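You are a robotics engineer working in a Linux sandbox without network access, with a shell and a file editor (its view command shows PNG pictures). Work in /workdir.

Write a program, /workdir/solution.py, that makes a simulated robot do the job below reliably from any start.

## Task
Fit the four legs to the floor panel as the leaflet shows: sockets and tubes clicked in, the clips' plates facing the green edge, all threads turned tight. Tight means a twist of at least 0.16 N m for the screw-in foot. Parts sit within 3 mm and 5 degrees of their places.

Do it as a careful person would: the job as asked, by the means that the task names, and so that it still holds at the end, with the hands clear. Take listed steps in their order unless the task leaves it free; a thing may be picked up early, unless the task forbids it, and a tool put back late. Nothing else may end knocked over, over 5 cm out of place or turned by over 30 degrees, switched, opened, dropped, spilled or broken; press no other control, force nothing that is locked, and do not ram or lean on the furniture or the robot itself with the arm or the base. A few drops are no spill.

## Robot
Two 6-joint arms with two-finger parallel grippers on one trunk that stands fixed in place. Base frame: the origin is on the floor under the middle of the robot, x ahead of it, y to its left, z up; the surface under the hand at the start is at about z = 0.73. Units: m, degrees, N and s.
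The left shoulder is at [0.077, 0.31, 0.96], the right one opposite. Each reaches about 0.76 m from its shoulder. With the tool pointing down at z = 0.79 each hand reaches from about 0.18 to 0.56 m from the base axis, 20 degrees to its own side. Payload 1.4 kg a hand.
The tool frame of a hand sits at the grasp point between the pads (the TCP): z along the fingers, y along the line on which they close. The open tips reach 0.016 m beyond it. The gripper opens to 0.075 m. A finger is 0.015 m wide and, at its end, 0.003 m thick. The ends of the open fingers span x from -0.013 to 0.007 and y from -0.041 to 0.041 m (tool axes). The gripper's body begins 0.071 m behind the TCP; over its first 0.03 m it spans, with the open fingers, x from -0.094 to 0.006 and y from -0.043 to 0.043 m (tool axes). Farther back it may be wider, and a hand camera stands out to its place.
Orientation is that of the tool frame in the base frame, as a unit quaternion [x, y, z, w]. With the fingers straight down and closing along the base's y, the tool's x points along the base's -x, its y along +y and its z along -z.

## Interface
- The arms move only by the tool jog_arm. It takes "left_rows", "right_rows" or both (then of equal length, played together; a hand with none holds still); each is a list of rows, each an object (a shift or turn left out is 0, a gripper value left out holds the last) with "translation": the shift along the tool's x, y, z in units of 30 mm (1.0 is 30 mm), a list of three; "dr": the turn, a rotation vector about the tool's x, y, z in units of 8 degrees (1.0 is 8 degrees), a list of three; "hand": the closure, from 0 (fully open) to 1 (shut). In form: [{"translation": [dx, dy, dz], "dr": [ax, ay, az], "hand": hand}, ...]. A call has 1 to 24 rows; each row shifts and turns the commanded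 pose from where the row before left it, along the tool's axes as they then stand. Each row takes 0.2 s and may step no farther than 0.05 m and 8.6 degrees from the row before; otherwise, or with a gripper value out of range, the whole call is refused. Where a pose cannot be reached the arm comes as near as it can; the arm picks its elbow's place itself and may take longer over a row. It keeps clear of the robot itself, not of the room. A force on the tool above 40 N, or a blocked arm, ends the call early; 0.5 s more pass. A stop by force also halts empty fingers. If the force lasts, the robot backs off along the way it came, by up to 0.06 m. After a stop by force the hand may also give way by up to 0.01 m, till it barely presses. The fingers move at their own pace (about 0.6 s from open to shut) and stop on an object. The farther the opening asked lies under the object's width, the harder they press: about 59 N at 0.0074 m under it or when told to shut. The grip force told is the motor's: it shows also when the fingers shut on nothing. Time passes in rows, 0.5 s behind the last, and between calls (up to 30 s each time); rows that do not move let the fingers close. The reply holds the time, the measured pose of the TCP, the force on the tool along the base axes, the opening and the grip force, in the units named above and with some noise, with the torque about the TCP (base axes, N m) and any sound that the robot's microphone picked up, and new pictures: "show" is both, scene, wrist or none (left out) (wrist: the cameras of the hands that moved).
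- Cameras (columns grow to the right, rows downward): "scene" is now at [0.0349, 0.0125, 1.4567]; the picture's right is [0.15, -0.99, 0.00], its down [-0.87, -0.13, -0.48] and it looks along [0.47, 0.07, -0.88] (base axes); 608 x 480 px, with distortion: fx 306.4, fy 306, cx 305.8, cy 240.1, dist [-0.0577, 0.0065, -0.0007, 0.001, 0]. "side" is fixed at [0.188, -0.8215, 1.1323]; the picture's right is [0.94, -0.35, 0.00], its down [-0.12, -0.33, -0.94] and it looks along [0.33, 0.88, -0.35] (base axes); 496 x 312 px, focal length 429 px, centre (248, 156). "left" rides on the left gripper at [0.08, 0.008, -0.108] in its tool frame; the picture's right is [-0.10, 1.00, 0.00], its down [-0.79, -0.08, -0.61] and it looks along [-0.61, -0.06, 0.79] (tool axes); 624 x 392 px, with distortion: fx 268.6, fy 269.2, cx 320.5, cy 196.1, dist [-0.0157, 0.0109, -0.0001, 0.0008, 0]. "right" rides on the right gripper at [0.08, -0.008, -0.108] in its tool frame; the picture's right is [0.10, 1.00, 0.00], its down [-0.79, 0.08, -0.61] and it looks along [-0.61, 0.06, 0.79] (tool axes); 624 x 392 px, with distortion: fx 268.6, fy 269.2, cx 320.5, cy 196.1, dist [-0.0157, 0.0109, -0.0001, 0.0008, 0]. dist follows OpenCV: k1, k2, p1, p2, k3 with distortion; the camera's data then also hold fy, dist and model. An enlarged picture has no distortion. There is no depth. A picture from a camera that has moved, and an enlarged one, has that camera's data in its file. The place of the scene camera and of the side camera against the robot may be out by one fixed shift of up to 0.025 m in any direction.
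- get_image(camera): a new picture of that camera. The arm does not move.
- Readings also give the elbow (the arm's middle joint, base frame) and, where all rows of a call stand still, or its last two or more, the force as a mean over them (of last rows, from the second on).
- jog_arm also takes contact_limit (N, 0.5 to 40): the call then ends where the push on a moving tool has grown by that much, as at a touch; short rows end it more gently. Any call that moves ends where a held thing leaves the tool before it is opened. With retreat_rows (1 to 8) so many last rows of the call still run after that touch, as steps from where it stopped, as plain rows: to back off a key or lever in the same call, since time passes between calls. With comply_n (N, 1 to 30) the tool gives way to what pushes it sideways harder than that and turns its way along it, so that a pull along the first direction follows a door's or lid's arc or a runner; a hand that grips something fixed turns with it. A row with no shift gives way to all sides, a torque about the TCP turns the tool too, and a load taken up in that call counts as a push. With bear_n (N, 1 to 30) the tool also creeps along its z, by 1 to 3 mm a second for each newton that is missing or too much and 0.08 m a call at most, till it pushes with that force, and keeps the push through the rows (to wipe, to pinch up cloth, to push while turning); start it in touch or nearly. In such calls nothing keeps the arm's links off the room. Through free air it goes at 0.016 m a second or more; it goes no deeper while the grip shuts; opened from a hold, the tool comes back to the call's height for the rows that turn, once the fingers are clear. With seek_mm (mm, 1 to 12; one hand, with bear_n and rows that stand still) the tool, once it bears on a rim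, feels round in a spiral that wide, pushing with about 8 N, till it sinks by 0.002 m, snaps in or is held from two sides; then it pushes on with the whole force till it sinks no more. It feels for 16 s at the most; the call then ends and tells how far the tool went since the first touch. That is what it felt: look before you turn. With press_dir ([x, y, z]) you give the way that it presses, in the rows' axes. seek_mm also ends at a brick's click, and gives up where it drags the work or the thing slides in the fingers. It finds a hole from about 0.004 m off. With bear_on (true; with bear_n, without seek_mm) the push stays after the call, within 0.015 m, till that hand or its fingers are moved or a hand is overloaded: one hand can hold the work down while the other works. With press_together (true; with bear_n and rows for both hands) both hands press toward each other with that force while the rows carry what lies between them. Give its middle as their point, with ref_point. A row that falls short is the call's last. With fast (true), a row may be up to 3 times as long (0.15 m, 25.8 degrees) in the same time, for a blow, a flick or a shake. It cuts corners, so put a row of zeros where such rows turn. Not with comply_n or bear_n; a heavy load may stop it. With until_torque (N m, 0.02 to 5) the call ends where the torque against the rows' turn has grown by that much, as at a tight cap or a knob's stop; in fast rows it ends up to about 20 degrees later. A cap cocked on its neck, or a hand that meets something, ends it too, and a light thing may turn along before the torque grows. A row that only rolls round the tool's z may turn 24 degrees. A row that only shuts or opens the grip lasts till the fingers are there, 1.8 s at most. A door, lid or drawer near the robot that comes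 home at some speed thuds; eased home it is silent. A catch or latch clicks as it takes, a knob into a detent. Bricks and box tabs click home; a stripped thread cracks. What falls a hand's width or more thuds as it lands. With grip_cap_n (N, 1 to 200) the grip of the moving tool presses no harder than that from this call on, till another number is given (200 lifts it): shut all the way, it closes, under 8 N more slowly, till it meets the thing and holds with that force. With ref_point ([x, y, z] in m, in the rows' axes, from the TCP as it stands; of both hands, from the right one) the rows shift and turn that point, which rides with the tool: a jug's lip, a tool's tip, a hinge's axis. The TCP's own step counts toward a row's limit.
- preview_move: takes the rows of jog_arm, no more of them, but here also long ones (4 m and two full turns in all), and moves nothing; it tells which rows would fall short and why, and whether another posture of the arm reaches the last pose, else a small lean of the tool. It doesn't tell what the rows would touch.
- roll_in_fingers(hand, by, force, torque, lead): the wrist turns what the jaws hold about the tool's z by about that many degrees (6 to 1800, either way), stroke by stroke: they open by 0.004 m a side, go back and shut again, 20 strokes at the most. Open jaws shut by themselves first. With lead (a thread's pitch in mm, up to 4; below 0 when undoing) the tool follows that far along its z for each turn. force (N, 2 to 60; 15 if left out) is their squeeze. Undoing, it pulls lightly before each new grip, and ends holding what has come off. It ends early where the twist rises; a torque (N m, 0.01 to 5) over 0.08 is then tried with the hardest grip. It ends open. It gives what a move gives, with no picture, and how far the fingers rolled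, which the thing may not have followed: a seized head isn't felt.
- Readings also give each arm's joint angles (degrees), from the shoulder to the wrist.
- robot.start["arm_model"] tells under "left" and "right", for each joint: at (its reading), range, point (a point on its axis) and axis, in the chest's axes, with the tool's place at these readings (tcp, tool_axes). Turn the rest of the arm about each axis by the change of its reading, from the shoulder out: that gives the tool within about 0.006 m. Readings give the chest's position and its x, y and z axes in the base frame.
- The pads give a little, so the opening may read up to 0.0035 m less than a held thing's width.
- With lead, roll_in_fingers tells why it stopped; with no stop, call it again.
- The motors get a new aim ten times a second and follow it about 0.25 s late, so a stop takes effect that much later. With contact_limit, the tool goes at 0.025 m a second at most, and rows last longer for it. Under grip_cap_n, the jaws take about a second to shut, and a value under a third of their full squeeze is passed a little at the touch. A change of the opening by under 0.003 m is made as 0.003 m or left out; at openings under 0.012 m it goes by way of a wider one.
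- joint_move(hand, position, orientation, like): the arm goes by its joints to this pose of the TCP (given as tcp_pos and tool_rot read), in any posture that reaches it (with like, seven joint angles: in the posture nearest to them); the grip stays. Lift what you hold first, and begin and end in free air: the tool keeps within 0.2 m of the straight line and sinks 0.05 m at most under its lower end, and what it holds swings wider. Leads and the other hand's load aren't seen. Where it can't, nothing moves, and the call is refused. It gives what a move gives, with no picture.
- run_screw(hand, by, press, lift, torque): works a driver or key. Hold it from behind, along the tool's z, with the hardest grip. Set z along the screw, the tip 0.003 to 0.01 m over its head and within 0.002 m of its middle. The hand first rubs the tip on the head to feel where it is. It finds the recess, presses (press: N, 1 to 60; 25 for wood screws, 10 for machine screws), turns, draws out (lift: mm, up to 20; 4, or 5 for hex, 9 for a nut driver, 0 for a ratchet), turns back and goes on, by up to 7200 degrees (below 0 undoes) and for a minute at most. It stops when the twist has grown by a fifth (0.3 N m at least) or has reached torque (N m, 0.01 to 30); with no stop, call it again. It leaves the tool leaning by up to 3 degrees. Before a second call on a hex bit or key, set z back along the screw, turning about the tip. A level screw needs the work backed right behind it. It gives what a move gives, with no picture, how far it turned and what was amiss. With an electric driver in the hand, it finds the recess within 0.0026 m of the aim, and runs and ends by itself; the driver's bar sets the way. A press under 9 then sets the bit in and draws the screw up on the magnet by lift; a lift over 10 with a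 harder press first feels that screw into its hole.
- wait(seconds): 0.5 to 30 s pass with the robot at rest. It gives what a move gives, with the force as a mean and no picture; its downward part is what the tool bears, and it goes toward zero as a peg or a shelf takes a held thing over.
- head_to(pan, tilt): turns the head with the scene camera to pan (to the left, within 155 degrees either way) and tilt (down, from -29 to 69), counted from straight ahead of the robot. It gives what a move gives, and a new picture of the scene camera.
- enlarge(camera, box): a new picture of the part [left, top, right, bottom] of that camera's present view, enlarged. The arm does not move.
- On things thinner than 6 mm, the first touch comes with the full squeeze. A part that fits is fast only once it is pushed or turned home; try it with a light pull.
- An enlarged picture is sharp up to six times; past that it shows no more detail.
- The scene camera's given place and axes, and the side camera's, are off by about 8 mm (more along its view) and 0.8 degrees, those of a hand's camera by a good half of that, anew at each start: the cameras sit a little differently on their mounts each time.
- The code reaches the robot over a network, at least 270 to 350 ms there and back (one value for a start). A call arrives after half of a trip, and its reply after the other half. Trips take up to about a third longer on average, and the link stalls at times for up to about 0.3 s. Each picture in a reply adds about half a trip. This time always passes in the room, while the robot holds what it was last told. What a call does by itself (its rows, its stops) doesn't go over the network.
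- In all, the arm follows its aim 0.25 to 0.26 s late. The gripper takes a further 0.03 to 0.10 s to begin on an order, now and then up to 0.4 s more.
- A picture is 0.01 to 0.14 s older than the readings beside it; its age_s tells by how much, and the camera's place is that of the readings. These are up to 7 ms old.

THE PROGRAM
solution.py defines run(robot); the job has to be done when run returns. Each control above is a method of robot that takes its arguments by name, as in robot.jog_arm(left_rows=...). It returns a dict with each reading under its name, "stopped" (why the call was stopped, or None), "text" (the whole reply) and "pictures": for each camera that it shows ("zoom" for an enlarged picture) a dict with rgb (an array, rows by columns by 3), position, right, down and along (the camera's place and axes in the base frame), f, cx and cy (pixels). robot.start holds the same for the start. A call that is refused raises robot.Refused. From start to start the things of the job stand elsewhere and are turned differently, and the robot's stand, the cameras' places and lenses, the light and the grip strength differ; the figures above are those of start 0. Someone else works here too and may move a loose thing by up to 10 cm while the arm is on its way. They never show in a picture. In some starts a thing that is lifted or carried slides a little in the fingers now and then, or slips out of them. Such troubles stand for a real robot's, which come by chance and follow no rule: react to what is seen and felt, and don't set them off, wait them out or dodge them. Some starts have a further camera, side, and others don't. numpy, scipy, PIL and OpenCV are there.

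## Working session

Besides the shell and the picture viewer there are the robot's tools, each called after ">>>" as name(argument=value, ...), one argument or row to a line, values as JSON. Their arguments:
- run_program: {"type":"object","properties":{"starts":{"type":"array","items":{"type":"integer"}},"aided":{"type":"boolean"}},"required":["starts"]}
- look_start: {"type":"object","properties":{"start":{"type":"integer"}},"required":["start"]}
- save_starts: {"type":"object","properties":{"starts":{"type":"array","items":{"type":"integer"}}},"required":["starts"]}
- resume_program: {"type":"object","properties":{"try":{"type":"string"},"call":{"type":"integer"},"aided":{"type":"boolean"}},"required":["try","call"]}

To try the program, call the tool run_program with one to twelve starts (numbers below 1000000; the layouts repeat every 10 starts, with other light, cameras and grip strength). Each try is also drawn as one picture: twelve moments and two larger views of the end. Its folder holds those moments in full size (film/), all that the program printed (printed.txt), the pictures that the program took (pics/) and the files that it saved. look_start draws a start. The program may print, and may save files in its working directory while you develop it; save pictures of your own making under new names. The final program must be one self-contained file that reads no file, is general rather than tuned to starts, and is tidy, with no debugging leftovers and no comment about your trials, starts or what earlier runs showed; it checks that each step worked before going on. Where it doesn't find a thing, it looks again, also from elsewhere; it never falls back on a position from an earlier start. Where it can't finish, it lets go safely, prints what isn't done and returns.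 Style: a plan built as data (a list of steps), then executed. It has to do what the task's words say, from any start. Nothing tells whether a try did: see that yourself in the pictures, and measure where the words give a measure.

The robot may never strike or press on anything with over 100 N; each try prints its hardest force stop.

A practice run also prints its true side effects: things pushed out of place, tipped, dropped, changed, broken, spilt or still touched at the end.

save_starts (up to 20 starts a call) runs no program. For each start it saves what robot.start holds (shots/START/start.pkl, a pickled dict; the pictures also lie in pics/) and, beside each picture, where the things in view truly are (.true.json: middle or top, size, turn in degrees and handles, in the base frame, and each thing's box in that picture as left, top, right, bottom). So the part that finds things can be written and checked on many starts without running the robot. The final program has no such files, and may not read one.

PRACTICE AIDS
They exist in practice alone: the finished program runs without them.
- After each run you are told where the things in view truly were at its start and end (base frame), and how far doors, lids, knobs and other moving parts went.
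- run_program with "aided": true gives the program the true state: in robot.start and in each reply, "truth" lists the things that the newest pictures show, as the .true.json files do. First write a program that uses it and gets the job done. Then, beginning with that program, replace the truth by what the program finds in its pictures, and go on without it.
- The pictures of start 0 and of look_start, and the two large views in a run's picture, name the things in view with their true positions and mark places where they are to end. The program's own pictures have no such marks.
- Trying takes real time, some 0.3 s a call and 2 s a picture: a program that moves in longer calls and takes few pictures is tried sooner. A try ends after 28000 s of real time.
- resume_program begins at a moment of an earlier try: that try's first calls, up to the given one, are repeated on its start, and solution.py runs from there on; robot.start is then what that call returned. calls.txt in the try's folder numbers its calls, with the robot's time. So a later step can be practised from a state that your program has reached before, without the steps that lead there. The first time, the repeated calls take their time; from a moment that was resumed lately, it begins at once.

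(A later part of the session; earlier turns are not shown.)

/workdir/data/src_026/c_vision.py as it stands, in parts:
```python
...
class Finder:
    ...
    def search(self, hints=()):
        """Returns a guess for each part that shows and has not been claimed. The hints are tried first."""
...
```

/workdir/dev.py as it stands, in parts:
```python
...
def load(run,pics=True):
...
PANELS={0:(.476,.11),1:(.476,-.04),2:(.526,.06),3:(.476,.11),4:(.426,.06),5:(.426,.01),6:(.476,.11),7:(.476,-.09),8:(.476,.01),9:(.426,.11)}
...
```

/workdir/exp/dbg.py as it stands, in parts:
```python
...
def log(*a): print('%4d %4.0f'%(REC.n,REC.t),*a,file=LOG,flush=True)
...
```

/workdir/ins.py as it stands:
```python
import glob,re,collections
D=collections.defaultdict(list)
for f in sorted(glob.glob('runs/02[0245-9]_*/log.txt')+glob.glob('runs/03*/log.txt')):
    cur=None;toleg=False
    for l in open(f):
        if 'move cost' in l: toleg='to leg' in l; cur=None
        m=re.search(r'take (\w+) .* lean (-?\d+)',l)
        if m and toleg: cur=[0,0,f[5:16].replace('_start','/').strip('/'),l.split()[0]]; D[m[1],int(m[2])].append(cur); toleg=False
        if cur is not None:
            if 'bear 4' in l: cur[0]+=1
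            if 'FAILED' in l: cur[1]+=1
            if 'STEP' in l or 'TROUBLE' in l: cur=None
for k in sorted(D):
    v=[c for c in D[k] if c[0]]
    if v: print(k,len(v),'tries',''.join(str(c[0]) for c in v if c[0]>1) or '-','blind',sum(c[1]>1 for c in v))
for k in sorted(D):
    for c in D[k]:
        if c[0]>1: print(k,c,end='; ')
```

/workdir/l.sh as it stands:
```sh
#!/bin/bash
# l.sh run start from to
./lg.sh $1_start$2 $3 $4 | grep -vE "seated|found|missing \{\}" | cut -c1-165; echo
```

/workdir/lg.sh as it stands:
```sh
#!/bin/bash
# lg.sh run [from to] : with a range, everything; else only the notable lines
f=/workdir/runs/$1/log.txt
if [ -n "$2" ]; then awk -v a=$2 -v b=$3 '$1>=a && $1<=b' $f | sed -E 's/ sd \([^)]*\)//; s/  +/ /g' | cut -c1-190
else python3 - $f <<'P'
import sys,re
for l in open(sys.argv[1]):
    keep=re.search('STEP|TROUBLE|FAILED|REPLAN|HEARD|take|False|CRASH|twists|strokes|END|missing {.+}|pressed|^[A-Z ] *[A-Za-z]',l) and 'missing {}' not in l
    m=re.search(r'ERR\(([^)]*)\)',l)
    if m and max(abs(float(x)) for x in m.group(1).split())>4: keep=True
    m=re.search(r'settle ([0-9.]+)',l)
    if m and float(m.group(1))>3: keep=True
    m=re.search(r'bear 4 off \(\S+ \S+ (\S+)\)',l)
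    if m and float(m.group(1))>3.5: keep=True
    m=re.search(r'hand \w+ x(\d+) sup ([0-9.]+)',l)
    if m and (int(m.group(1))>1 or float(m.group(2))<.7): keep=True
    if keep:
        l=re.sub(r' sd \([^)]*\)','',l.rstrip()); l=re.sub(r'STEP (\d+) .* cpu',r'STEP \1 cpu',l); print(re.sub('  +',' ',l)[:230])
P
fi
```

```bash
cd /workdir && grep twists runs/026_start66/log.txt | head -2 | cut -c1-1500; ./l.sh 026 66 455 490; ./l.sh 026 66 615 660; cat tr.py; cat exp/dbg.py | grep -n -A14 "twist"
```

```text
 621 1261   twists 49:12 109:16 112:10 149:8 209:-1 249:18 252:-3 312:9 349:18 352:7 412:7 449:14 509:3 550:18 553:2 613:0 650:14 710:3 750:5 810:7 850:9 910:1 950:8 965:5 975:6 985:-1 995:4 1005:-1 1015:3 1025:-7 1035:5 1045:-15 1050:-1 1060:-1 1070:-7 1080:1 1090:0 1100:-4 1110:4 1120:-2 1130:3 1140:-9 1150:-9 1160:0 1170:6 1180:5 1190:3 1200:-3 1210:0 1220:10 1230:7 1240:4 1250:3 1260:-1 1270:0 1280:-1 1290:7 1300:3 1310:6 1320:7 1330:6 1339:6 1349:18 1352:-3 1362:7 1372:7 1382:-4 1392:5 1402:2 1412:7 1422:11 1432:3 1442:7 1449:14 1459:-2 1469:1 1479:1 1489:-4 1499:0 1509:6 1519:8 1529:9 1539:4 1549:0 1559:-8 1569:0 1579:2 1589:3 1599:2 1609:9 1619:1 1629:5 1639:10 1649:33
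 655 1325   twists 1165:35 1168:41 1171:78 1174:66
 456 904 hand foot x1 sup 0.88/93 o0.82 c0.94 moved (-0.0 0.0 0.0|-0.1 -0.0 0.1) w 0.0467 ERR(-1.2 -1.3 1.9) tilt 0.7/1
 456 904 fix l OK x1 0.85/161 0.80/13 surprise (0.7 1.8 -2.3|0.1 0.2 0.2) panel (0.1 -0.1) 0.1
 461 912 settle 0.5 in 5 q3 71
 463 916 bear 4 off (-1.1 2.8 -3.0) turn 0.6 F [0.5, -0.5, 9.4] 
 467 923 strokes left lean 45 100
 472 939 fix l OK x1 0.85/193 0.86/12 surprise (-0.3 2.1 -0.0|0.0 0.0 0.0) panel (0.2 -0.2) 0.1
 473 939 sight foot True x1 sup 0.90/115 o0.91 c0.84 slide 0.0 moved (-1.4 1.1 1.1|-0.3 -0.3 0.0) ERR(-1.0 1.0 -0.7) tilt 0.4/0

 621 1261 twists 49:12 109:16 112:10 149:8 209:-1 249:18 252:-3 312:9 349:18 352:7 412:7 449:14 509:3 550:18 553:2 613:0 650:14 710:3 750:5 810:7 850:9 910:1 950:8 9
 621 1261 TROUBLE Trouble('the foot on leg 1 does not get tight') screw_in < f < execute
 635 1276 head 0 58 0.75/606 0.98/101 panel (-1.0 -0.6) -0.2
 635 1276 STEP 12 screw in the foot of leg 1 till it is tight cpu 39 rss 301
 635 1276 strokes left lean 40 90
 637 1294 fix l OK x1 0.86/215 0.89/17 surprise (-0.6 1.8 -0.1|0.1 -0.0 0.0) panel (-0.5 -0.7) -0.2
 638 1294 sight foot True x1 sup 0.92/118 o0.97 c0.78 slide 0.0 moved (-1.6 1.0 0.7|0.1 0.5 0.0) ERR(-1.4 0.8 -0.4) tilt 0.4/0
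 641 1299 settle 3.5 in 2 q3 80
 655 1325 twists 1165:35 1168:41 1171:78 1174:66
 655 1325 STEP 13 screw in the foot of leg 2 till it is tight cpu 39 rss 301
 655 1325 move cost 20 to leg
 655 1325 take foot (100.7 -475.6 748.3) t61 right h9 lean 70
 660 1342 fix r OK x1 0.90/37 0.00/0 surprise (-0.9 2.5 1.5|0.1 0.3 0.0) panel (-0.5 -0.7) -0.2

from dev import *
# tr.py run name x y : how the thing nearest to board place (x,y in mm) moved
run=sys.argv[1]; s=int(run.split('start')[1])%10; O=np.array([PANELS[s][0]-.001,PANELS[s][1],0]); L=load(run,False); off=int(sys.argv[2])
for spec in sys.argv[3:]:
    name,x,y=spec.split(','); last=None; out=[]
    for n,nm,k,r in L:
        if r.get('truth') and r.get('pictures'):
            ts=[t for t in r['truth'] if name in t['name'] and np.hypot(*((np.array(t['centre'])-O)[:2]*1e3-[float(x),float(y)]))<25]
            if ts:
                t=ts[0]; cur=(tuple(((np.array(t['centre'])-O)*1e3).round().astype(int).tolist()),t['yaw'],t.get('tilt'))
                if cur!=last: out.append('%d:%s y%d t%s'%(n+off*(n<0),' '.join(map(str,cur[0])),cur[1],cur[2])); last=cur
    print(spec,' | '.join(out))
86:@hook(Arm,'twist')
87-def _(old,arm):
88-    t=old(arm); LAST['screw'].append('%d:%d'%(arm.held.turned/DEG,t*100)); return t
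89-@hook(None,'screw_in')
90-def _(old,*a,**k):
91-    LAST['screw']=[]
92-    try: old(*a,**k)
93:    finally: log('  twists',' '.join(LAST.pop('screw')))
94-@hook(None,'plan_strokes')
95-def _(old,*a):
96-    r=old(*a); log('  strokes',r[0].side,'lean %d'%round(r[1].lean/DEG),'%d'%round((r[2]-r[3])/DEG)); return r
97-@hook(None,'take')
98-def _(old,c,arm,part,grasp):
99-    log('  take',part.kind,mm(part.middle),'t%d'%round(angle(part.pose[:3,2],EZ)/DEG),arm.side,'h%d lean %d'%(round(apply(grasp.tool,PAD)[2]*1e3),round(grasp.lean/DEG)))
100-    ok=old(c,arm,part,grasp)
101-    if not ok: log('  REPLAN')
102-    return ok
103-@hook(None,'carry_out')
104-def _(old,c,m,leg):
105-    log('  move cost %.0f'%m.cost,'to leg' if m.place is None else 'to '+mm(m.place[:3,3])+' t%d'%round(angle(m.place[:3,2],EZ)/DEG)); return old(c,m,leg)
106-@hook(Cell,'head_view')
107-def _(old,c,pan,tilt):
```

```bash
cd /workdir && python tr.py 026_start66 0 foot,85,-100 foot,85,100 foot,-65,-100 foot,-65,100 | cut -c1-900; cat > tw.py <<'E'
import glob,re,sys
for f in sorted(sum((glob.glob('runs/%s_start*/log.txt'%r) for r in sys.argv[1:]),[])):
    out=[]; lean=''
    for l in open(f):
        m=re.search(r'strokes (\w)\w+ lean (-?\d+) (\d+)',l)
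        if m: lean='%s%s'%(m[1],m[2])
        if 'twists' in l:
            t=re.findall(r'(\d+):(-?\d+)',l)
            if t: out.append('%s %s-%s:%s'%(lean,t[0][0],t[-1][0],t[-1][1]))
    print(f.split('/')[1],' | '.join(out))
E
python tw.py 024 025 026
```

```text
foot,85,-100 450:84 -97 891 y-22 t1 | 455:87 -99 877 y-21 t1 | 472:85 -100 863 y-22 t0 | 627:84 -101 854 y-10 t0 | 660:84 -101 854 y-22 t0 | 898:82 -101 854 y-23 t0 | 1049:83 -101 854 y-23 t0
foot,85,100 670:79 98 889 y-50 t2 | 676:83 101 882 y-50 t1 | 692:85 99 863 y-50 t0 | 776:85 99 854 y-65 t0 | 898:85 99 854 y-66 t0 | 971:85 99 854 y-65 t0 | 1049:87 99 854 y-66 t0
foot,-65,-100 790:-64 -104 890 y-136 t3 | 797:-65 -100 881 y-136 t1 | 813:-66 -100 863 y-137 t0 | 898:-68 -99 854 y-152 t0 | 1049:-67 -97 854 y-153 t0
foot,-65,100 934:-69 96 888 y38 t1 | 941:-66 101 876 y38 t0 | 948:-66 101 889 y38 t2 | 955:-63 100 881 y38 t3 | 971:-65 101 863 y39 t0 | 1049:-62 102 854 y37 t0
024_start40 l40 45-1090:59 | l20 59-1090:106 | r5 59-1097:86 | l0 59-1097:73
024_start41 r30 59-1084:61 | l40 49-1122:73 | r0 59-1091:83 | l0 59-1091:68
024_start42 r45 29-1103:98 | l45 50-1092:63 | r15 59-1090:105 | l0 59-1100:69
024_start43 l45 49-1247:80 | l25 59-1096:69 | l5 59-1110:60 | l0 59-1094:74
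024_start45 r20 59-1091:79 | l20 59-1083:64 | r0 59-1098:67 | l0 59-1094:76
024_start46 
024_start47 r30 59-1101:74 | l45 45-1106:64 | r0 59-1094:85 | r10 59-1094:98
024_start48 r40 47-1107:67 | l30 50-1090:69
025_start51 r30 59-1086:58 | l35 45-1094:75 | r0 59-1158:80 | l0 59-1094:77
025_start52 r45 29-1083:73 | l45 50-1115:68 | r15 59-1084:61 | l0 59-1097:69
025_start54 r25 54-1086:60 | l10 59-1098:62 | r0 59-1094:83 | l0 59-1095:81
025_start55 r20 59-1090:67 | l20 59-1091:94 | r0 59-1097:81 | l0 59-1094:77
025_start56 l45 49-1314:55 | l20 57-1088:97 | l5 59-1104:68 | l0 59-1101:78
025_start57 r30 59-1091:57 | l45 45-1102:93 | r0 59-1097:83 | r10 59-1097:97
025_start58 r40 47-1092:69 | l30 50-1096:115 | r0 59-1097:60 | l0 59-1097:83
025_start59 r35 54-1103:57 | l10 59-1114:90 | r0 59-1110:84 | l0 59-1114:82
026_start60 l40 45-1090:88 | l20 59-1094:100 | r5 59-1101:86 | l0 59-1094:67
026_start63 l45 49-1097:58 | l25 59-1093:59 | l5 59-1094:87 | l0 59-1097:70
026_start64 r25 54-1088:66 | l10 59-1095:79 | r0 59-1091:79 | l0 59-1097:70
026_start65 r20 59-1091:64 | l20 59-1091:95 | r0 59-1100:73 | l0 59-1158:76
026_start66 l45 49-1649:33 | l40 1165-1174:66 | l20 55-1109:66 | l5 59-1110:57 | l0 59-1098:67
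026_start67 r30 59-1107:65 | l45 45-1104:63 | r0 59-1097:83 | r10 59-1097:93
026_start68 r40 47-1090:58 | l30 50-1099:102 | r0 59-1097:75 | l0 59-1098:78
026_start69 r35 54-1097:59 | l10 59-1093:93 | r0 59-1097:64 | l0 59-1103:74
```

```bash
cd /workdir && cat > fy.py <<'E'
from dev import *
import glob
for d in sorted(sum((glob.glob('runs/%s_start*'%r) for r in sys.argv[1:]),[])):
    run=d.split('/')[1]; s=int(run.split('start')[1])%10; O=np.array([PANELS[s][0]-.001,PANELS[s][1],0])
    try: L=load(run,False)
    except Exception as e: print(run,'-'); continue
    out=[]
    for x,y in ((85,-100),(85,100),(-65,-100),(-65,100)):
        first=last=None
        for n,nm,k,r in L:
            if r.get('truth') and r.get('pictures'):
                near=lambda name:[t for t in r['truth'] if name in t['name'] and np.hypot(*((np.array(t['centre'])-O)[:2]*1e3-[x,y]))<15]
                ts=near('foot')
                if ts:
                    t=ts[0]
                    if .8615<t['centre'][2]<.8645: first=t
                    last=t
        if first and last: out.append('%4d z%s'%((first['yaw']-last['yaw']+180)%360-180,last.get('foot_top_z',last['centre'][2])))
    print(run,' | '.join(out))
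print(last)
E
python fy.py 025 026
```

```text
025_start51    2 z[0.834, 0.873] |    1 z[0.834, 0.873] |   59 z[0.834, 0.873] |    0 z[0.834, 0.873]
025_start52    0 z[0.834, 0.873] |    1 z[0.834, 0.873] |    2 z[0.834, 0.873] |    1 z[0.834, 0.873]
025_start54    2 z[0.834, 0.873] |    1 z[0.834, 0.873] |    1 z[0.834, 0.873] |    1 z[0.834, 0.873]
025_start55    0 z[0.834, 0.873] |    0 z[0.834, 0.873] |    1 z[0.834, 0.873] |    0 z[0.834, 0.873]
025_start56    1 z[0.834, 0.873] |    1 z[0.834, 0.873] |   15 z[0.834, 0.873] |    1 z[0.834, 0.873]
025_start57    1 z[0.834, 0.873] |    0 z[0.834, 0.873] |    0 z[0.834, 0.873] |    0 z[0.834, 0.873]
025_start58    3 z[0.834, 0.873] |    1 z[0.834, 0.873] |    2 z[0.834, 0.873] |    1 z[0.834, 0.873]
025_start59   -1 z[0.834, 0.873] |   20 z[0.834, 0.873] |   15 z[0.834, 0.873] |   14 z[0.834, 0.873]
026_start60    2 z[0.834, 0.873] |    1 z[0.834, 0.873] |    1 z[0.834, 0.873] |    2 z[0.834, 0.873]
026_start63    1 z[0.834, 0.873] |    1 z[0.834, 0.873] |    1 z[0.834, 0.873] |    0 z[0.834, 0.873]
026_start64    1 z[0.834, 0.873] |    0 z[0.834, 0.873] |    0 z[0.834, 0.873] |    1 z[0.834, 0.873]
026_start65    1 z[0.834, 0.873] |    1 z[0.834, 0.873] |    1 z[0.834, 0.873] |   61 z[0.834, 0.873]
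026_start66    1 z[0.834, 0.873] |   16 z[0.834, 0.873] |   16 z[0.834, 0.873] |    2 z[0.834, 0.873]
026_start67   16 z[0.834, 0.873] |    0 z[0.834, 0.873] |    0 z[0.834, 0.873] |    0 z[0.834, 0.873]
026_start68    1 z[0.834, 0.873] |    0 z[0.834, 0.873] |    1 z[0.834, 0.873] |    0 z[0.834, 0.873]
026_start69    3 z[0.834, 0.873] |    0 z[0.834, 0.873] |    1 z[0.834, 0.873] |    0 z[0.834, 0.873]
{'name': 'screw-in foot', 'centre': [0.362, 0.21, 0.854], 'size': [0.048, 0.048, 0.039], 'yaw': 46.0, 'tilt': 0, 'foot_top_z': [0.834, 0.873]}
```

```bash
cd /workdir && ./l.sh 026 67 85 200 | grep -E "take|hand|bear 4|fix|pressed|sight" | cut -c1-150 | head -60; python ins.py 2>&1 | tail -30
```

```text
 85 177 take socket (74.4 257.7 756.7) t0 left h20 lean 35
 86 180 fix l OK x1 0.83/93 0.95/38 surprise (-1.2 -3.3 -0.9|-0.1 0.2 -0.2) panel (0.5 0.0) -0.0
 87 180 sight socket True x1 sup 0.91/156 o0.83 c0.96 slide 3.9 moved (2.0 -1.5 -0.0|0.0 0.2 0.0) ERR(3.4 -0.8 -0.3) tilt 0.1/0
 96 196 hand socket x1 sup 0.98/127 o0.97 c0.97 moved (1.3 0.1 -0.5|0.1 0.8 -0.1) w 0.0394 ERR(1.1 0.7 2.0) tilt 0.8/0
 96 196 fix l OK x1 0.89/108 0.95/41 surprise (-1.3 1.1 0.3|0.5 0.0 -0.1) panel (0.0 0.0) -0.0
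 103 205 hand socket x1 sup 0.98/130 o0.97 c0.97 moved (-0.1 -0.1 0.0|-0.0 0.1 0.0) w 0.0394 ERR(-0.3 2.0 2.4) tilt 0.1/1
 103 205 fix l OK x1 0.84/105 0.90/29 surprise (0.1 0.9 -1.1|0.1 0.1 -0.1) panel (-0.2 0.0) 0.0
 107 212 bear 4 off (-0.4 -3.7 9.0) turn 0.5 F [2.7, -0.9, 11.8] 
 110 216 hand socket x1 sup 0.98/130 o0.95 c0.97 moved (0.2 -0.0 -0.3|0.0 -0.1 -0.0) w 0.0394 ERR(0.3 3.0 1.2) tilt 0.2/1
 110 216 fix l OK x1 0.92/109 0.95/41 surprise (-0.8 -0.7 0.9|-0.0 -0.1 0.0) panel (-0.3 -0.0) 0.1
 115 222 hand socket x1 sup 0.98/130 o0.95 c0.97 moved (-0.3 -0.0 0.4|0.0 0.4 -0.0) w 0.0394 ERR(-1.5 1.6 2.7) tilt 0.3/1
 115 222 fix l OK x1 0.88/92 0.94/29 surprise (0.7 0.3 -1.5|0.1 -0.0 -0.0) panel (-0.4 -0.0) 0.1
 118 228 bear 4 off (0.8 1.0 8.3) turn 0.8 F [-5.2, 6.5, 9.4] 
 121 232 hand socket x1 sup 0.97/130 o0.94 c0.97 moved (0.5 -0.1 -0.5|-0.1 -0.1 0.1) w 0.0394 ERR(-0.6 2.0 1.7) tilt 0.8/2
 121 232 fix l OK x1 0.91/105 0.93/42 surprise (-0.0 0.5 -0.3|0.0 0.1 0.1) panel (-0.4 -0.1) 0.1
 128 241 hand socket x1 sup 0.97/130 o0.94 c0.97 moved (-0.3 0.0 0.3|0.1 -0.1 -0.0) w 0.0394 ERR(-1.2 2.1 -0.7) tilt 1.0/2
 128 241 fix l OK x1 0.86/107 0.96/43 surprise (1.2 0.0 1.7|-0.1 -0.1 0.1) panel (-0.4 -0.1) 0.1
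 135 252 bear 4 off (-0.8 -0.8 9.5) turn 0.6 F [1.7, 1.0, 11.9] 
 138 256 hand socket x1 sup 0.96/129 o0.94 c0.96 moved (0.0 0.0 -0.2|0.2 -0.3 -0.1) w 0.0394 ERR(-1.6 0.6 3.6) tilt 1.0/1
 138 256 fix l OK x1 0.89/94 0.95/35 surprise (0.7 0.8 -1.5|0.1 0.1 0.1) panel (-0.5 -0.2) 0.1
 145 266 hand socket x1 sup 0.98/129 o0.97 c0.97 moved (0.2 -0.0 0.0|-0.1 0.5 0.1) w 0.0394 ERR(1.4 2.8 0.5) tilt 0.8/2
 145 266 fix l OK x1 0.89/96 0.95/35 surprise (-1.5 -1.2 0.5|0.0 -0.1 -0.1) panel (-0.5 -0.2) 0.1
 152 277 bear 4 off (-0.6 -0.9 8.8) turn 0.2 F [1.3, -0.5, 10.9] 
 155 281 hand socket x1 sup 0.96/131 o0.93 c0.97 moved (0.1 -0.1 -0.2|-0.1 -0.3 0.1) w 0.0394 ERR(0.4 3.3 0.4) tilt 0.5/1
 155 281 fix l OK x1 0.92/104 0.95/42 surprise (-1.3 -0.6 1.2|-0.1 -0.0 -0.1) panel (-0.5 -0.1) 0.1
 160 288 hand socket x1 sup 0.98/130 o0.95 c0.97 moved (-0.5 0.0 0.7|0.0 0.3 -0.0) w 0.0394 ERR(-0.9 0.6 3.0) tilt 0.5/1
 160 288 fix l OK x1 0.89/90 0.90/29 surprise (0.3 0.6 -1.2|0.1 0.1 -0.1) panel (-0.5 -0.2) 0.2
 164 295 bear 4 off (-1.5 -2.7 8.5) turn 0.3 F [2.5, -0.7, 11.5] 
 167 299 hand socket x1 sup 0.97/131 o0.96 c0.96 moved (0.6 -0.0 -0.7|0.0 -0.0 -0.0) w 0.0394 ERR(-3.3 1.0 0.3) tilt 0.3/1
 167 299 fix l OK x1 0.92/106 0.95/41 surprise (2.5 1.4 1.2|-0.0 -0.2 0.4) panel (-0.6 -0.1) 0.1
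 174 308 hand socket x1 sup 0.98/131 o0.95 c0.97 moved (-0.6 0.1 0.6|0.1 -0.1 -0.1) w 0.0394 ERR(0.6 2.1 2.5) tilt 0.9/2
 174 308 fix l OK x1 0.88/88 0.94/32 surprise (-0.9 -0.3 -1.1|0.1 0.1 -0.1) panel (-0.5 -0.1) 0.2
 179 317 bear 4 off (-0.4 -1.1 8.5) turn 0.2 F [1.3, 0.1, 11.7] 
 182 321 hand socket x1 sup 0.96/131 o0.93 c0.97 moved (0.4 -0.0 -0.5|-0.1 -0.0 0.1) w 0.0392 ERR(1.3 3.1 2.2) tilt 0.5/0
 182 321 fix l OK x1 0.93/102 0.95/40 surprise (-1.7 -1.3 -0.4|-0.0 0.0 -0.2) panel (-0.5 -0.0) 0.2
 189 330 hand socket x1 sup 0.97/129 o0.94 c0.97 moved (-0.2 0.1 0.3|0.1 0.2 -0.1) w 0.0392 ERR(-2.6 0.8 0.3) tilt 0.8/2
 189 330 fix l OK x1 0.87/109 0.95/41 surprise (2.0 1.1 1.2|-0.2 -0.0 0.2) panel (-0.6 -0.1) 0.2
 193 337 bear 4 off (1.6 -3.0 9.7) turn 0.9 F [2.5, -2.2, 11.7] 
 196 342 hand socket x1 sup 0.98/131 o0.96 c0.97 moved (0.2 -0.1 -0.3|-0.0 -0.0 0.0) w 0.0392 ERR(-1.2 1.5 3.4) tilt 0.8/2
 196 342 fix l OK x1 0.92/99 0.95/42 surprise (0.4 0.8 -1.5|0.2 0.0 0.0) panel (-0.7 -0.1) 0.2
('foot', 70) 3 tries 5 blind 0
('socket', -15) 3 tries - blind 0
('socket', -10) 3 tries - blind 0
('socket', -5) 6 tries - blind 0
('socket', 0) 10 tries - blind 0
('socket', 5) 15 tries 5 blind 0
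('socket', 10) 8 tries 2 blind 0
('socket', 15) 18 tries 22 blind 0
('socket', 20) 16 tries - blind 0
('socket', 25) 4 tries - blind 0
('socket', 30) 34 tries 2 blind 0
('socket', 35) 19 tries 4522224102 blind 0
('tube', -60) 19 tries 2 blind 0
('tube', -50) 2 tries 6 blind 0
('tube', -40) 5 tries 2652 blind 0
('tube', -35) 4 tries 6 blind 0
('tube', 0) 2 tries - blind 0
('tube', 5) 5 tries - blind 0
('tube', 10) 2 tries - blind 0
('tube', 15) 2 tries - blind 0
('tube', 20) 11 tries - blind 0
('tube', 25) 3 tries - blind 0
('tube', 30) 6 tries 3 blind 0
('tube', 35) 2 tries 2 blind 0
('tube', 45) 14 tries 42 blind 0
('tube', 50) 7 tries - blind 0
('tube', 55) 13 tries - blind 0
('tube', 60) 11 tries - blind 1
('tube', 70) 31 tries 3 blind 9
('foot', 20) [2, 0, '024/45', '436']; ('foot', 45) [2, 0, '020/12', '371']; ('foot', 45) [2, 0, '024/42', '408']; ('foot', 45) [4, 0, '026/60', '714']; ('foot', 45) [2, 0, '026/65', '517']; ('foot', 50) [2, 0, '025/56', '883']; ('foot', 50) [2, 0, '026/66', '917']; ('foot', 70) [5, 0, '025/56', '594']; ('socket', 5) [5, 0, '020/13', '77']; ('socket', 10) [2, 0, '026/69', '50']; ('socket', 15) [2, 0, '022/15', '74']; ('socket', 15) [2, 0, '024/45', '81']; ('socket', 30) [2, 0, '020/10', '22']; ('socket', 35) [4, 0, '022/16', '109']; ('socket', 35) [5, 0, '022/17', '78']; ('socket', 35) [2, 0, '024/46', '111']; ('socket', 35) [2, 0, '024/47', '81']; ('socket', 35) [2, 0, '025/56', '106']; ('socket', 35) [2, 0, '025/58', '103']; ('socket', 35) [4, 0, '026/66', '112']; ('socket', 35) [10, 0, '026/67', '85']; ('socket', 35) [2, 0, '026/68', '114']; ('tube', -60) [2, 0, '026/69', '148']; ('tube', -50) [6, 0, '024/46', '240']; ('tube', -40) [2, 0, '020/10', '227']; ('tube', -40) [6, 0, '022/18', '202']; ('tube', -40) [5, 0, '022/34', '272'];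 ('tube', -40) [2, 0, '024/40', '160']; ('tube', -35) [6, 0, '022/15', '315']; ('tube', 30) [3, 0, '020/10', '150']; ('tube', 35) [2, 0, '026/65', '192']; ('tube', 45) [4, 0, '022/17', '349']; ('tube', 45) [2, 0, '025/57', '274']; ('tube', 70) [3, 6, '025/51', '170']; 
```

```bash
cd /workdir && for s in 69 65 66 60; do echo == $s; grep -E "panel \(|STEP" runs/026_start$s/log.txt | python -c "
import sys,re
last=None;out=[]
for l in sys.stdin:
    m=re.search(r'STEP (\d+)',l)
    if m: out.append('[%s]'%m[1]); continue
    m=re.search(r'panel \((\S+) (\S+)\) (\S+)',l)
    v=[float(x) for x in m.groups()]
    if last is None or abs(v[0]-last[0])+abs(v[1]-last[1])+2*abs(v[2]-last[2])>1.5: out.append('%s:(%.0f %.0f %.1f)'%(l.split()[0],*v)); last=v
print(' '.join(out))"; done
```

```text
== 69
[0] 12:(0 0 0.0) [1] [2] [3] [4] [5] [6] 163:(1 -0 -0.1) [7] [8] [9] [9] 327:(-0 -0 -0.0) [10] [11] [12] [13] 557:(-4 -3 -2.7) [14] 651:(-5 -4 -2.7) 679:(-3 -4 -3.0) [15] 774:(-4 -4 -2.8) [16] 883:(-4 -3 -3.2) [10] [16]
== 65
[0] 14:(0 -0 0.0) [1] [2] [3] [4] 114:(2 0 -0.2) 130:(1 1 -0.1) [5] [6] [7] [8] 272:(-0 0 0.2) [9] [10] [11] [12] [13] [14] 651:(0 -0 -0.3) [15] [16] 874:(1 -1 -1.0) [10] [11] 892:(4 -1 -1.3) 895:(2 -1 -0.8) [16]
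== 66
[0] 12:(0 -0 0.0) [1] [2] [3] 87:(1 1 -0.1) [4] 122:(-1 -1 0.1) [5] [6] [7] 247:(0 0 0.1) [8] [9] 348:(1 1 0.8) [10] 374:(0 1 0.5) 394:(-1 0 0.3) [11] [12] 472:(0 -0 0.1) 635:(-1 -1 -0.2) [12] [13] [14] 798:(-1 -1 -0.5) [15] 935:(-1 -1 -0.6) [16] 1057:(-1 1 -1.4)
== 60
[0] 12:(0 -0 0.0) [1] [2] [3] [4] [5] [6] [7] [8] [9] [10] [11] [12] [13] [14] 623:(1 -1 -0.3) [15] 719:(1 -1 -0.6) 792:(-0 -1 -0.4) [16] 879:(2 -0 -1.3)
```

```bash
cd /workdir && cat src/b_shapes.py | sed -n 1,166p; sed -n 194,230p src/b_shapes.py
```

```text
def circle(radius, z, count=16):
    return heading(np.arange(count) * 2 * np.pi / count) * radius + EZ * z


def corners(xs, ys, zs):
    return np.array(list(itertools.product(xs, ys, zs)), float)


# --------------------------------------------------------------------------------------
# The kit. Places are in the board's frame: origin on the floor under the board's middle,
# the green edge toward -x. Figures in the tables are millimetres.
# --------------------------------------------------------------------------------------

TABLE_TOP, BOARD_TOP, PANEL_TOP = 0.730, 0.739, 0.757
TABLE = np.array([-215, 480, -590, 590, 730]) * MM                  # x from, to; y from, to; top
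BOARD = np.array([-190.5, 190, -460, 460, 739]) * MM
PANEL = np.array([-133, 135, -150, 150, 757]) * MM
RACKS = np.array([[-130, 29.7, 215, 375, 753], [-147.3, -18, -325.2, -195.2, 753],
                  [37, 83.2, -412.4, -195.2, 765], [-45, 37, -412.4, -358.6, 765]]) * MM
LEG_PLACES = np.array([[85, -100], [85, 100], [-65, -100], [-65, 100]]) * MM
PANEL_HOLES = [(x, y, PANEL_TOP, 0.0075) for x, y in LEG_PLACES]    # x, y, top, radius
RACK_HOLES = np.array([(x, y, 753, 8) for x in (-95, -5) for y in (250, 340)]
                      + [(x, y, 753, 17.2) for x in (-120, -45) for y in (-295, -225)]
                      + [(x, y, 765, 10.8) for x, y in ((60, -225), (60, -305), (60, -385), (-20, -385))]) * MM
PANEL_MARKS = [corners((-133, -114), (-150, 150), (739, 757)) * MM,     # the green edge and the label
               corners((-109, -88), (-36, 36), [757]) * MM]
OUTLINE, CREASE, STRIPE, WOOD_EDGE = range(4)


class Polygon:
    """Signed distance to a flat polygon, from a table."""
    CELL, REACH = 0.25 * MM, 0.11

    def __init__(self, points):
        size = int(2 * self.REACH / self.CELL) + 1
        inside = np.zeros((size, size), np.uint8)
        cv2.fillPoly(inside, [np.round((points + self.REACH) / self.CELL * 8).astype(np.int32)], 1, shift=3)
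        out, within = (cv2.distanceTransform(m, cv2.DIST_L2, 5) for m in (1 - inside, inside))
        self.table = (out - np.maximum(within - 1, 0)) * np.float32(self.CELL)

    def __call__(self, a, b):
        i, j = (np.clip((v + self.REACH) / self.CELL + 0.5, 0, len(self.table) - 1).astype(np.int32) for v in (a, b))
        return np.maximum(self.table[j, i], np.maximum(abs(a), abs(b)) - self.REACH)


class Shape:
    """A part's solid: convex pieces, a signed distance, and the edges that a camera sees."""
    dark, round = True, True
    carrier = None

    def mounted(self, carrier, height):
        """The same part at a height on another, which hides some of it."""
        other = copy.copy(self)
        other.carrier, other.lift = carrier, EZ * height
        return other

    def finish(self, pieces, more_points=()):
        self.pieces = pieces
        self.points = np.concatenate([*pieces, *more_points])
        self.middle = (self.points.min(0) + self.points.max(0)) / 2
        self.radius = norm(self.points - self.middle, axis=1).max()

    def edges(self, eye):
        """Points, tangents and kinds of the edges seen from the eye; outlines run with the part on their left."""
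        points, tangents, kinds = self.all_edges(eye)
        toward = unit(eye - points)
        left = unit(np.cross(toward, tangents))
        steps = np.arange(1.5 * MM, 2 * self.radius, 1.5 * MM)
        steps = np.concatenate([steps, [0], -steps])[:, None]
        depths = [self.distance((points + left * d)[:, None] + steps * toward[:, None]) for d in (0.6 * MM, -0.6 * MM)]
        ahead = steps[:, 0] > 2.9 * MM
        seen = np.maximum(*(d[:, ahead].min(1) for d in depths)) > -0.1 * MM
        if self.carrier:
            rays = (points + self.lift)[:, None] + np.arange(3 * MM, 0.1, 2 * MM)[:, None] * toward[:, None]
            seen &= self.carrier.distance(rays).min(1) > 0.5 * MM
        on_left, on_right = (d.min(1) < 0.1 * MM for d in depths)
        outline = on_left != on_right
        tangents = np.where((on_right & outline)[:, None], -tangents, tangents)
        facing = norm(np.cross(toward, tangents), axis=1) > 0.25
        keep = seen & facing & np.where(outline, kinds != STRIPE, kinds != OUTLINE)
        return points[keep], tangents[keep], np.where(outline, OUTLINE, kinds)[keep]


class Turned(Shape):
    """A part that is round about its z, from its profile of (radius, z, kind of edge)."""

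    def __init__(self, profile, stripes=()):
        profile = np.array(profile, float)
        self.profile = profile[:, :2] * MM
        self.section = Polygon(np.concatenate([self.profile, self.profile[::-1] * [-1, 1]]))
        self.walls = [(a, b) for a, b in zip(self.profile, self.profile[1:]) if b[1] - a[1] > 1.9 * MM]
        rings = [(r * MM, z * MM, k) for r, z, k in list(profile) + [s + (STRIPE,) for s in stripes]]
        rings = [(circle(r, z, int(r / (0.6 * MM))), k) for r, z, k in rings]
        self.ring_points = np.concatenate([p for p, _ in rings])
        self.ring_kinds = np.concatenate([[k] * len(p) for p, k in rings]).astype(int)
        self.finish([np.concatenate([circle(*a), circle(*b)]) for a, b in self.walls],
                    [circle(a[0], z) for a, b in self.walls for z in np.arange(a[1] + 0.012, b[1] - 0.004, 0.012)])

    def distance(self, p):
        return self.section(np.hypot(p[..., 0], p[..., 1]), p[..., 2])

    def all_edges(self, eye):
        points, tangents = [self.ring_points], [unit(np.cross(EZ, self.ring_points))]
        for (r, low), (r_high, high) in self.walls:
            if abs(r - r_high) < 1e-6 and norm(eye[:2]) > 1.5 * r:
                for sign in (-1, 1):
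                    side = r * heading(np.arctan2(eye[1], eye[0]) + sign * np.arccos(r / norm(eye[:2])))
                    z = np.arange(low + 1.5 * MM, high - MM, 3 * MM)
                    points.append(side + z[:, None] * EZ)
                    tangents.append(np.tile(EZ, (len(z), 1)))
        points = np.concatenate(points)
        return points, np.concatenate(tangents), np.pad(self.ring_kinds, (0, len(points) - len(self.ring_kinds)))


class Clip(Shape):
    """An open ring round z, with a neck and a plate toward -x."""
    dark, round = False, False

    def __init__(self, outer=21.2, inner=18.2, gap=26, neck=5, back=-30.5, front=-34.0, half=21, height=18):
        self.height = height * MM
        arc = np.linspace(gap * DEG, np.pi - neck / outer, 15)
        inside = np.linspace(np.pi, gap * DEG, 15)
        side = np.concatenate([heading(inside)[:, :2] * inner, heading(arc)[:, :2] * outer,
                               [[back, neck], [back, half], [front, half], [front, 0]]]) * MM
        plan = np.concatenate([side, side[-2:0:-1] * [1, -1]])
        self.section = Polygon(plan)
        points, tangents = [], []
        for a, b in zip(plan, np.roll(plan, -1, 0)):
            count = max(1, int(norm(b - a) / (3 * MM)))
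            for t, z in itertools.product((np.arange(count) + 0.5) / count, (0, self.height)):
                points.append([*(a + t * (b - a)), z])
                tangents.append([*unit(b - a), 0])
        self.rims, self.rim_tangents = np.array(points), np.array(tangents)
        self.posts = np.array([[x, s * half] for x in (back, front) for s in (-1, 1)]) * MM
        self.outer = outer * MM
        ring = np.linspace(gap * DEG, 2 * np.pi - gap * DEG, 11)
        pieces = [np.array([heading(a) * r + EZ * z for a in pair for r in (inner, outer) for z in (0, height)])
                  for pair in zip(ring, ring[1:])]
        pieces += [corners((back, -inner), (-neck, neck), (0, height)), corners((front, back), (-half, half), (0, height))]
        self.finish([piece * MM for piece in pieces])

    def distance(self, p):
        return np.maximum(self.section(p[..., 0], p[..., 1]), abs(p[..., 2] - self.height / 2) - self.height / 2)

    def all_edges(self, eye):
        sides = self.outer * heading(np.arctan2(eye[1], eye[0]) + np.array([-1, 1]) * 84 * DEG)
        posts = np.concatenate([self.posts, sides[self.section(sides[:, 0], sides[:, 1]) < MM, :2]])
        posts = np.array([[x, y, z] for x, y in posts for z in np.linspace(0.15, 0.85, 5) * self.height])
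        near_rim = (self.rims[:, 2] > 0) == (eye[2] > 0)
        kinds = np.concatenate([np.where(near_rim, CREASE, OUTLINE), np.full(len(posts), OUTLINE)])
        return np.concatenate([self.rims, posts]), np.concatenate([self.rim_tangents, np.tile(EZ, (len(posts), 1))]), kinds


class Woodwork:
    """The upper edges of boards and the rims of their holes; they run with the wood on their left."""
    dark = False

    def __init__(self, blocks, holes, mat=None):
        points, tangents = [], []
        for block, sign in [(b, 1) for b in blocks] + ([] if mat is None else [(mat, -1)]):
            x0, x1, y0, y1, z = block
            ring = np.array([[x0, y0, z], [x1, y0, z], [x1, y1, z], [x0, y1, z]])
            for a, b in zip(ring, np.roll(ring, -1, 0)):
                t = np.arange(4 * MM, norm(b - a) - 3 * MM, 10 * MM)
                points.append(a + t[:, None] * unit(b - a))
                tangents.append(np.tile(sign * unit(b - a), (len(t), 1)))

def ground(points, panel=np.eye(4), slack=0.0, holes=False):
    """Height of the woodwork under points. With slack, its raised pieces count as that much smaller."""
    height = np.full(points.shape[:-1], TABLE_TOP)
    for p, blocks, bores in ((points, (BOARD, *RACKS), RACK_HOLES), (apply(inverse(panel), points), [PANEL], PANEL_HOLES)):
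        x, y = p[..., 0], p[..., 1]
        for x0, x1, y0, y1, top in blocks:
            height[(x > x0 + slack) & (x < x1 - slack) & (y > y0 + slack) & (y < y1 - slack)] = top
        for hole_x, hole_y, _, radius in bores if holes else ():
            height[np.hypot(x - hole_x, y - hole_y) < radius + slack] = BOARD_TOP
    return height


class Fingers:
    """The outline of the two fingers in the tool's frame, as the hand's camera sees it."""
    dark, round = True, False
    middle = np.zeros(3)
    EDGE = np.array([[-38.4, 0, -31.2], [-20.7, 0, -3.1], [-5.7, 0, 15.2], [4.9, 0, 15.3], [5.8, 1.5, 15.2],
                     [6.7, 2.2, 13.2], [7.3, 6.4, -13.5], [8.5, 12.7, -31.8]]) * MM

    def __init__(self, width):
        points, tangents = [], []
        for a, b in zip(self.EDGE, self.EDGE[1:]):
            count = max(2, int(norm(b - a) / (2 * MM)))
            points.append(a + EY * width / 2 + (np.arange(count)[:, None] + 0.5) / count * (b - a))
            tangents.append(np.tile(unit(a - b), (count, 1)))
        points, tangents = np.concatenate(points), np.concatenate(tangents)
        self.points = np.concatenate([points, points * [1, -1, 1]])
        self.tangents = np.concatenate([tangents, tangents * [-1, 1, -1]])

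    def edges(self, eye):
        return self.points, self.tangents, np.full(len(self.points), OUTLINE)
```

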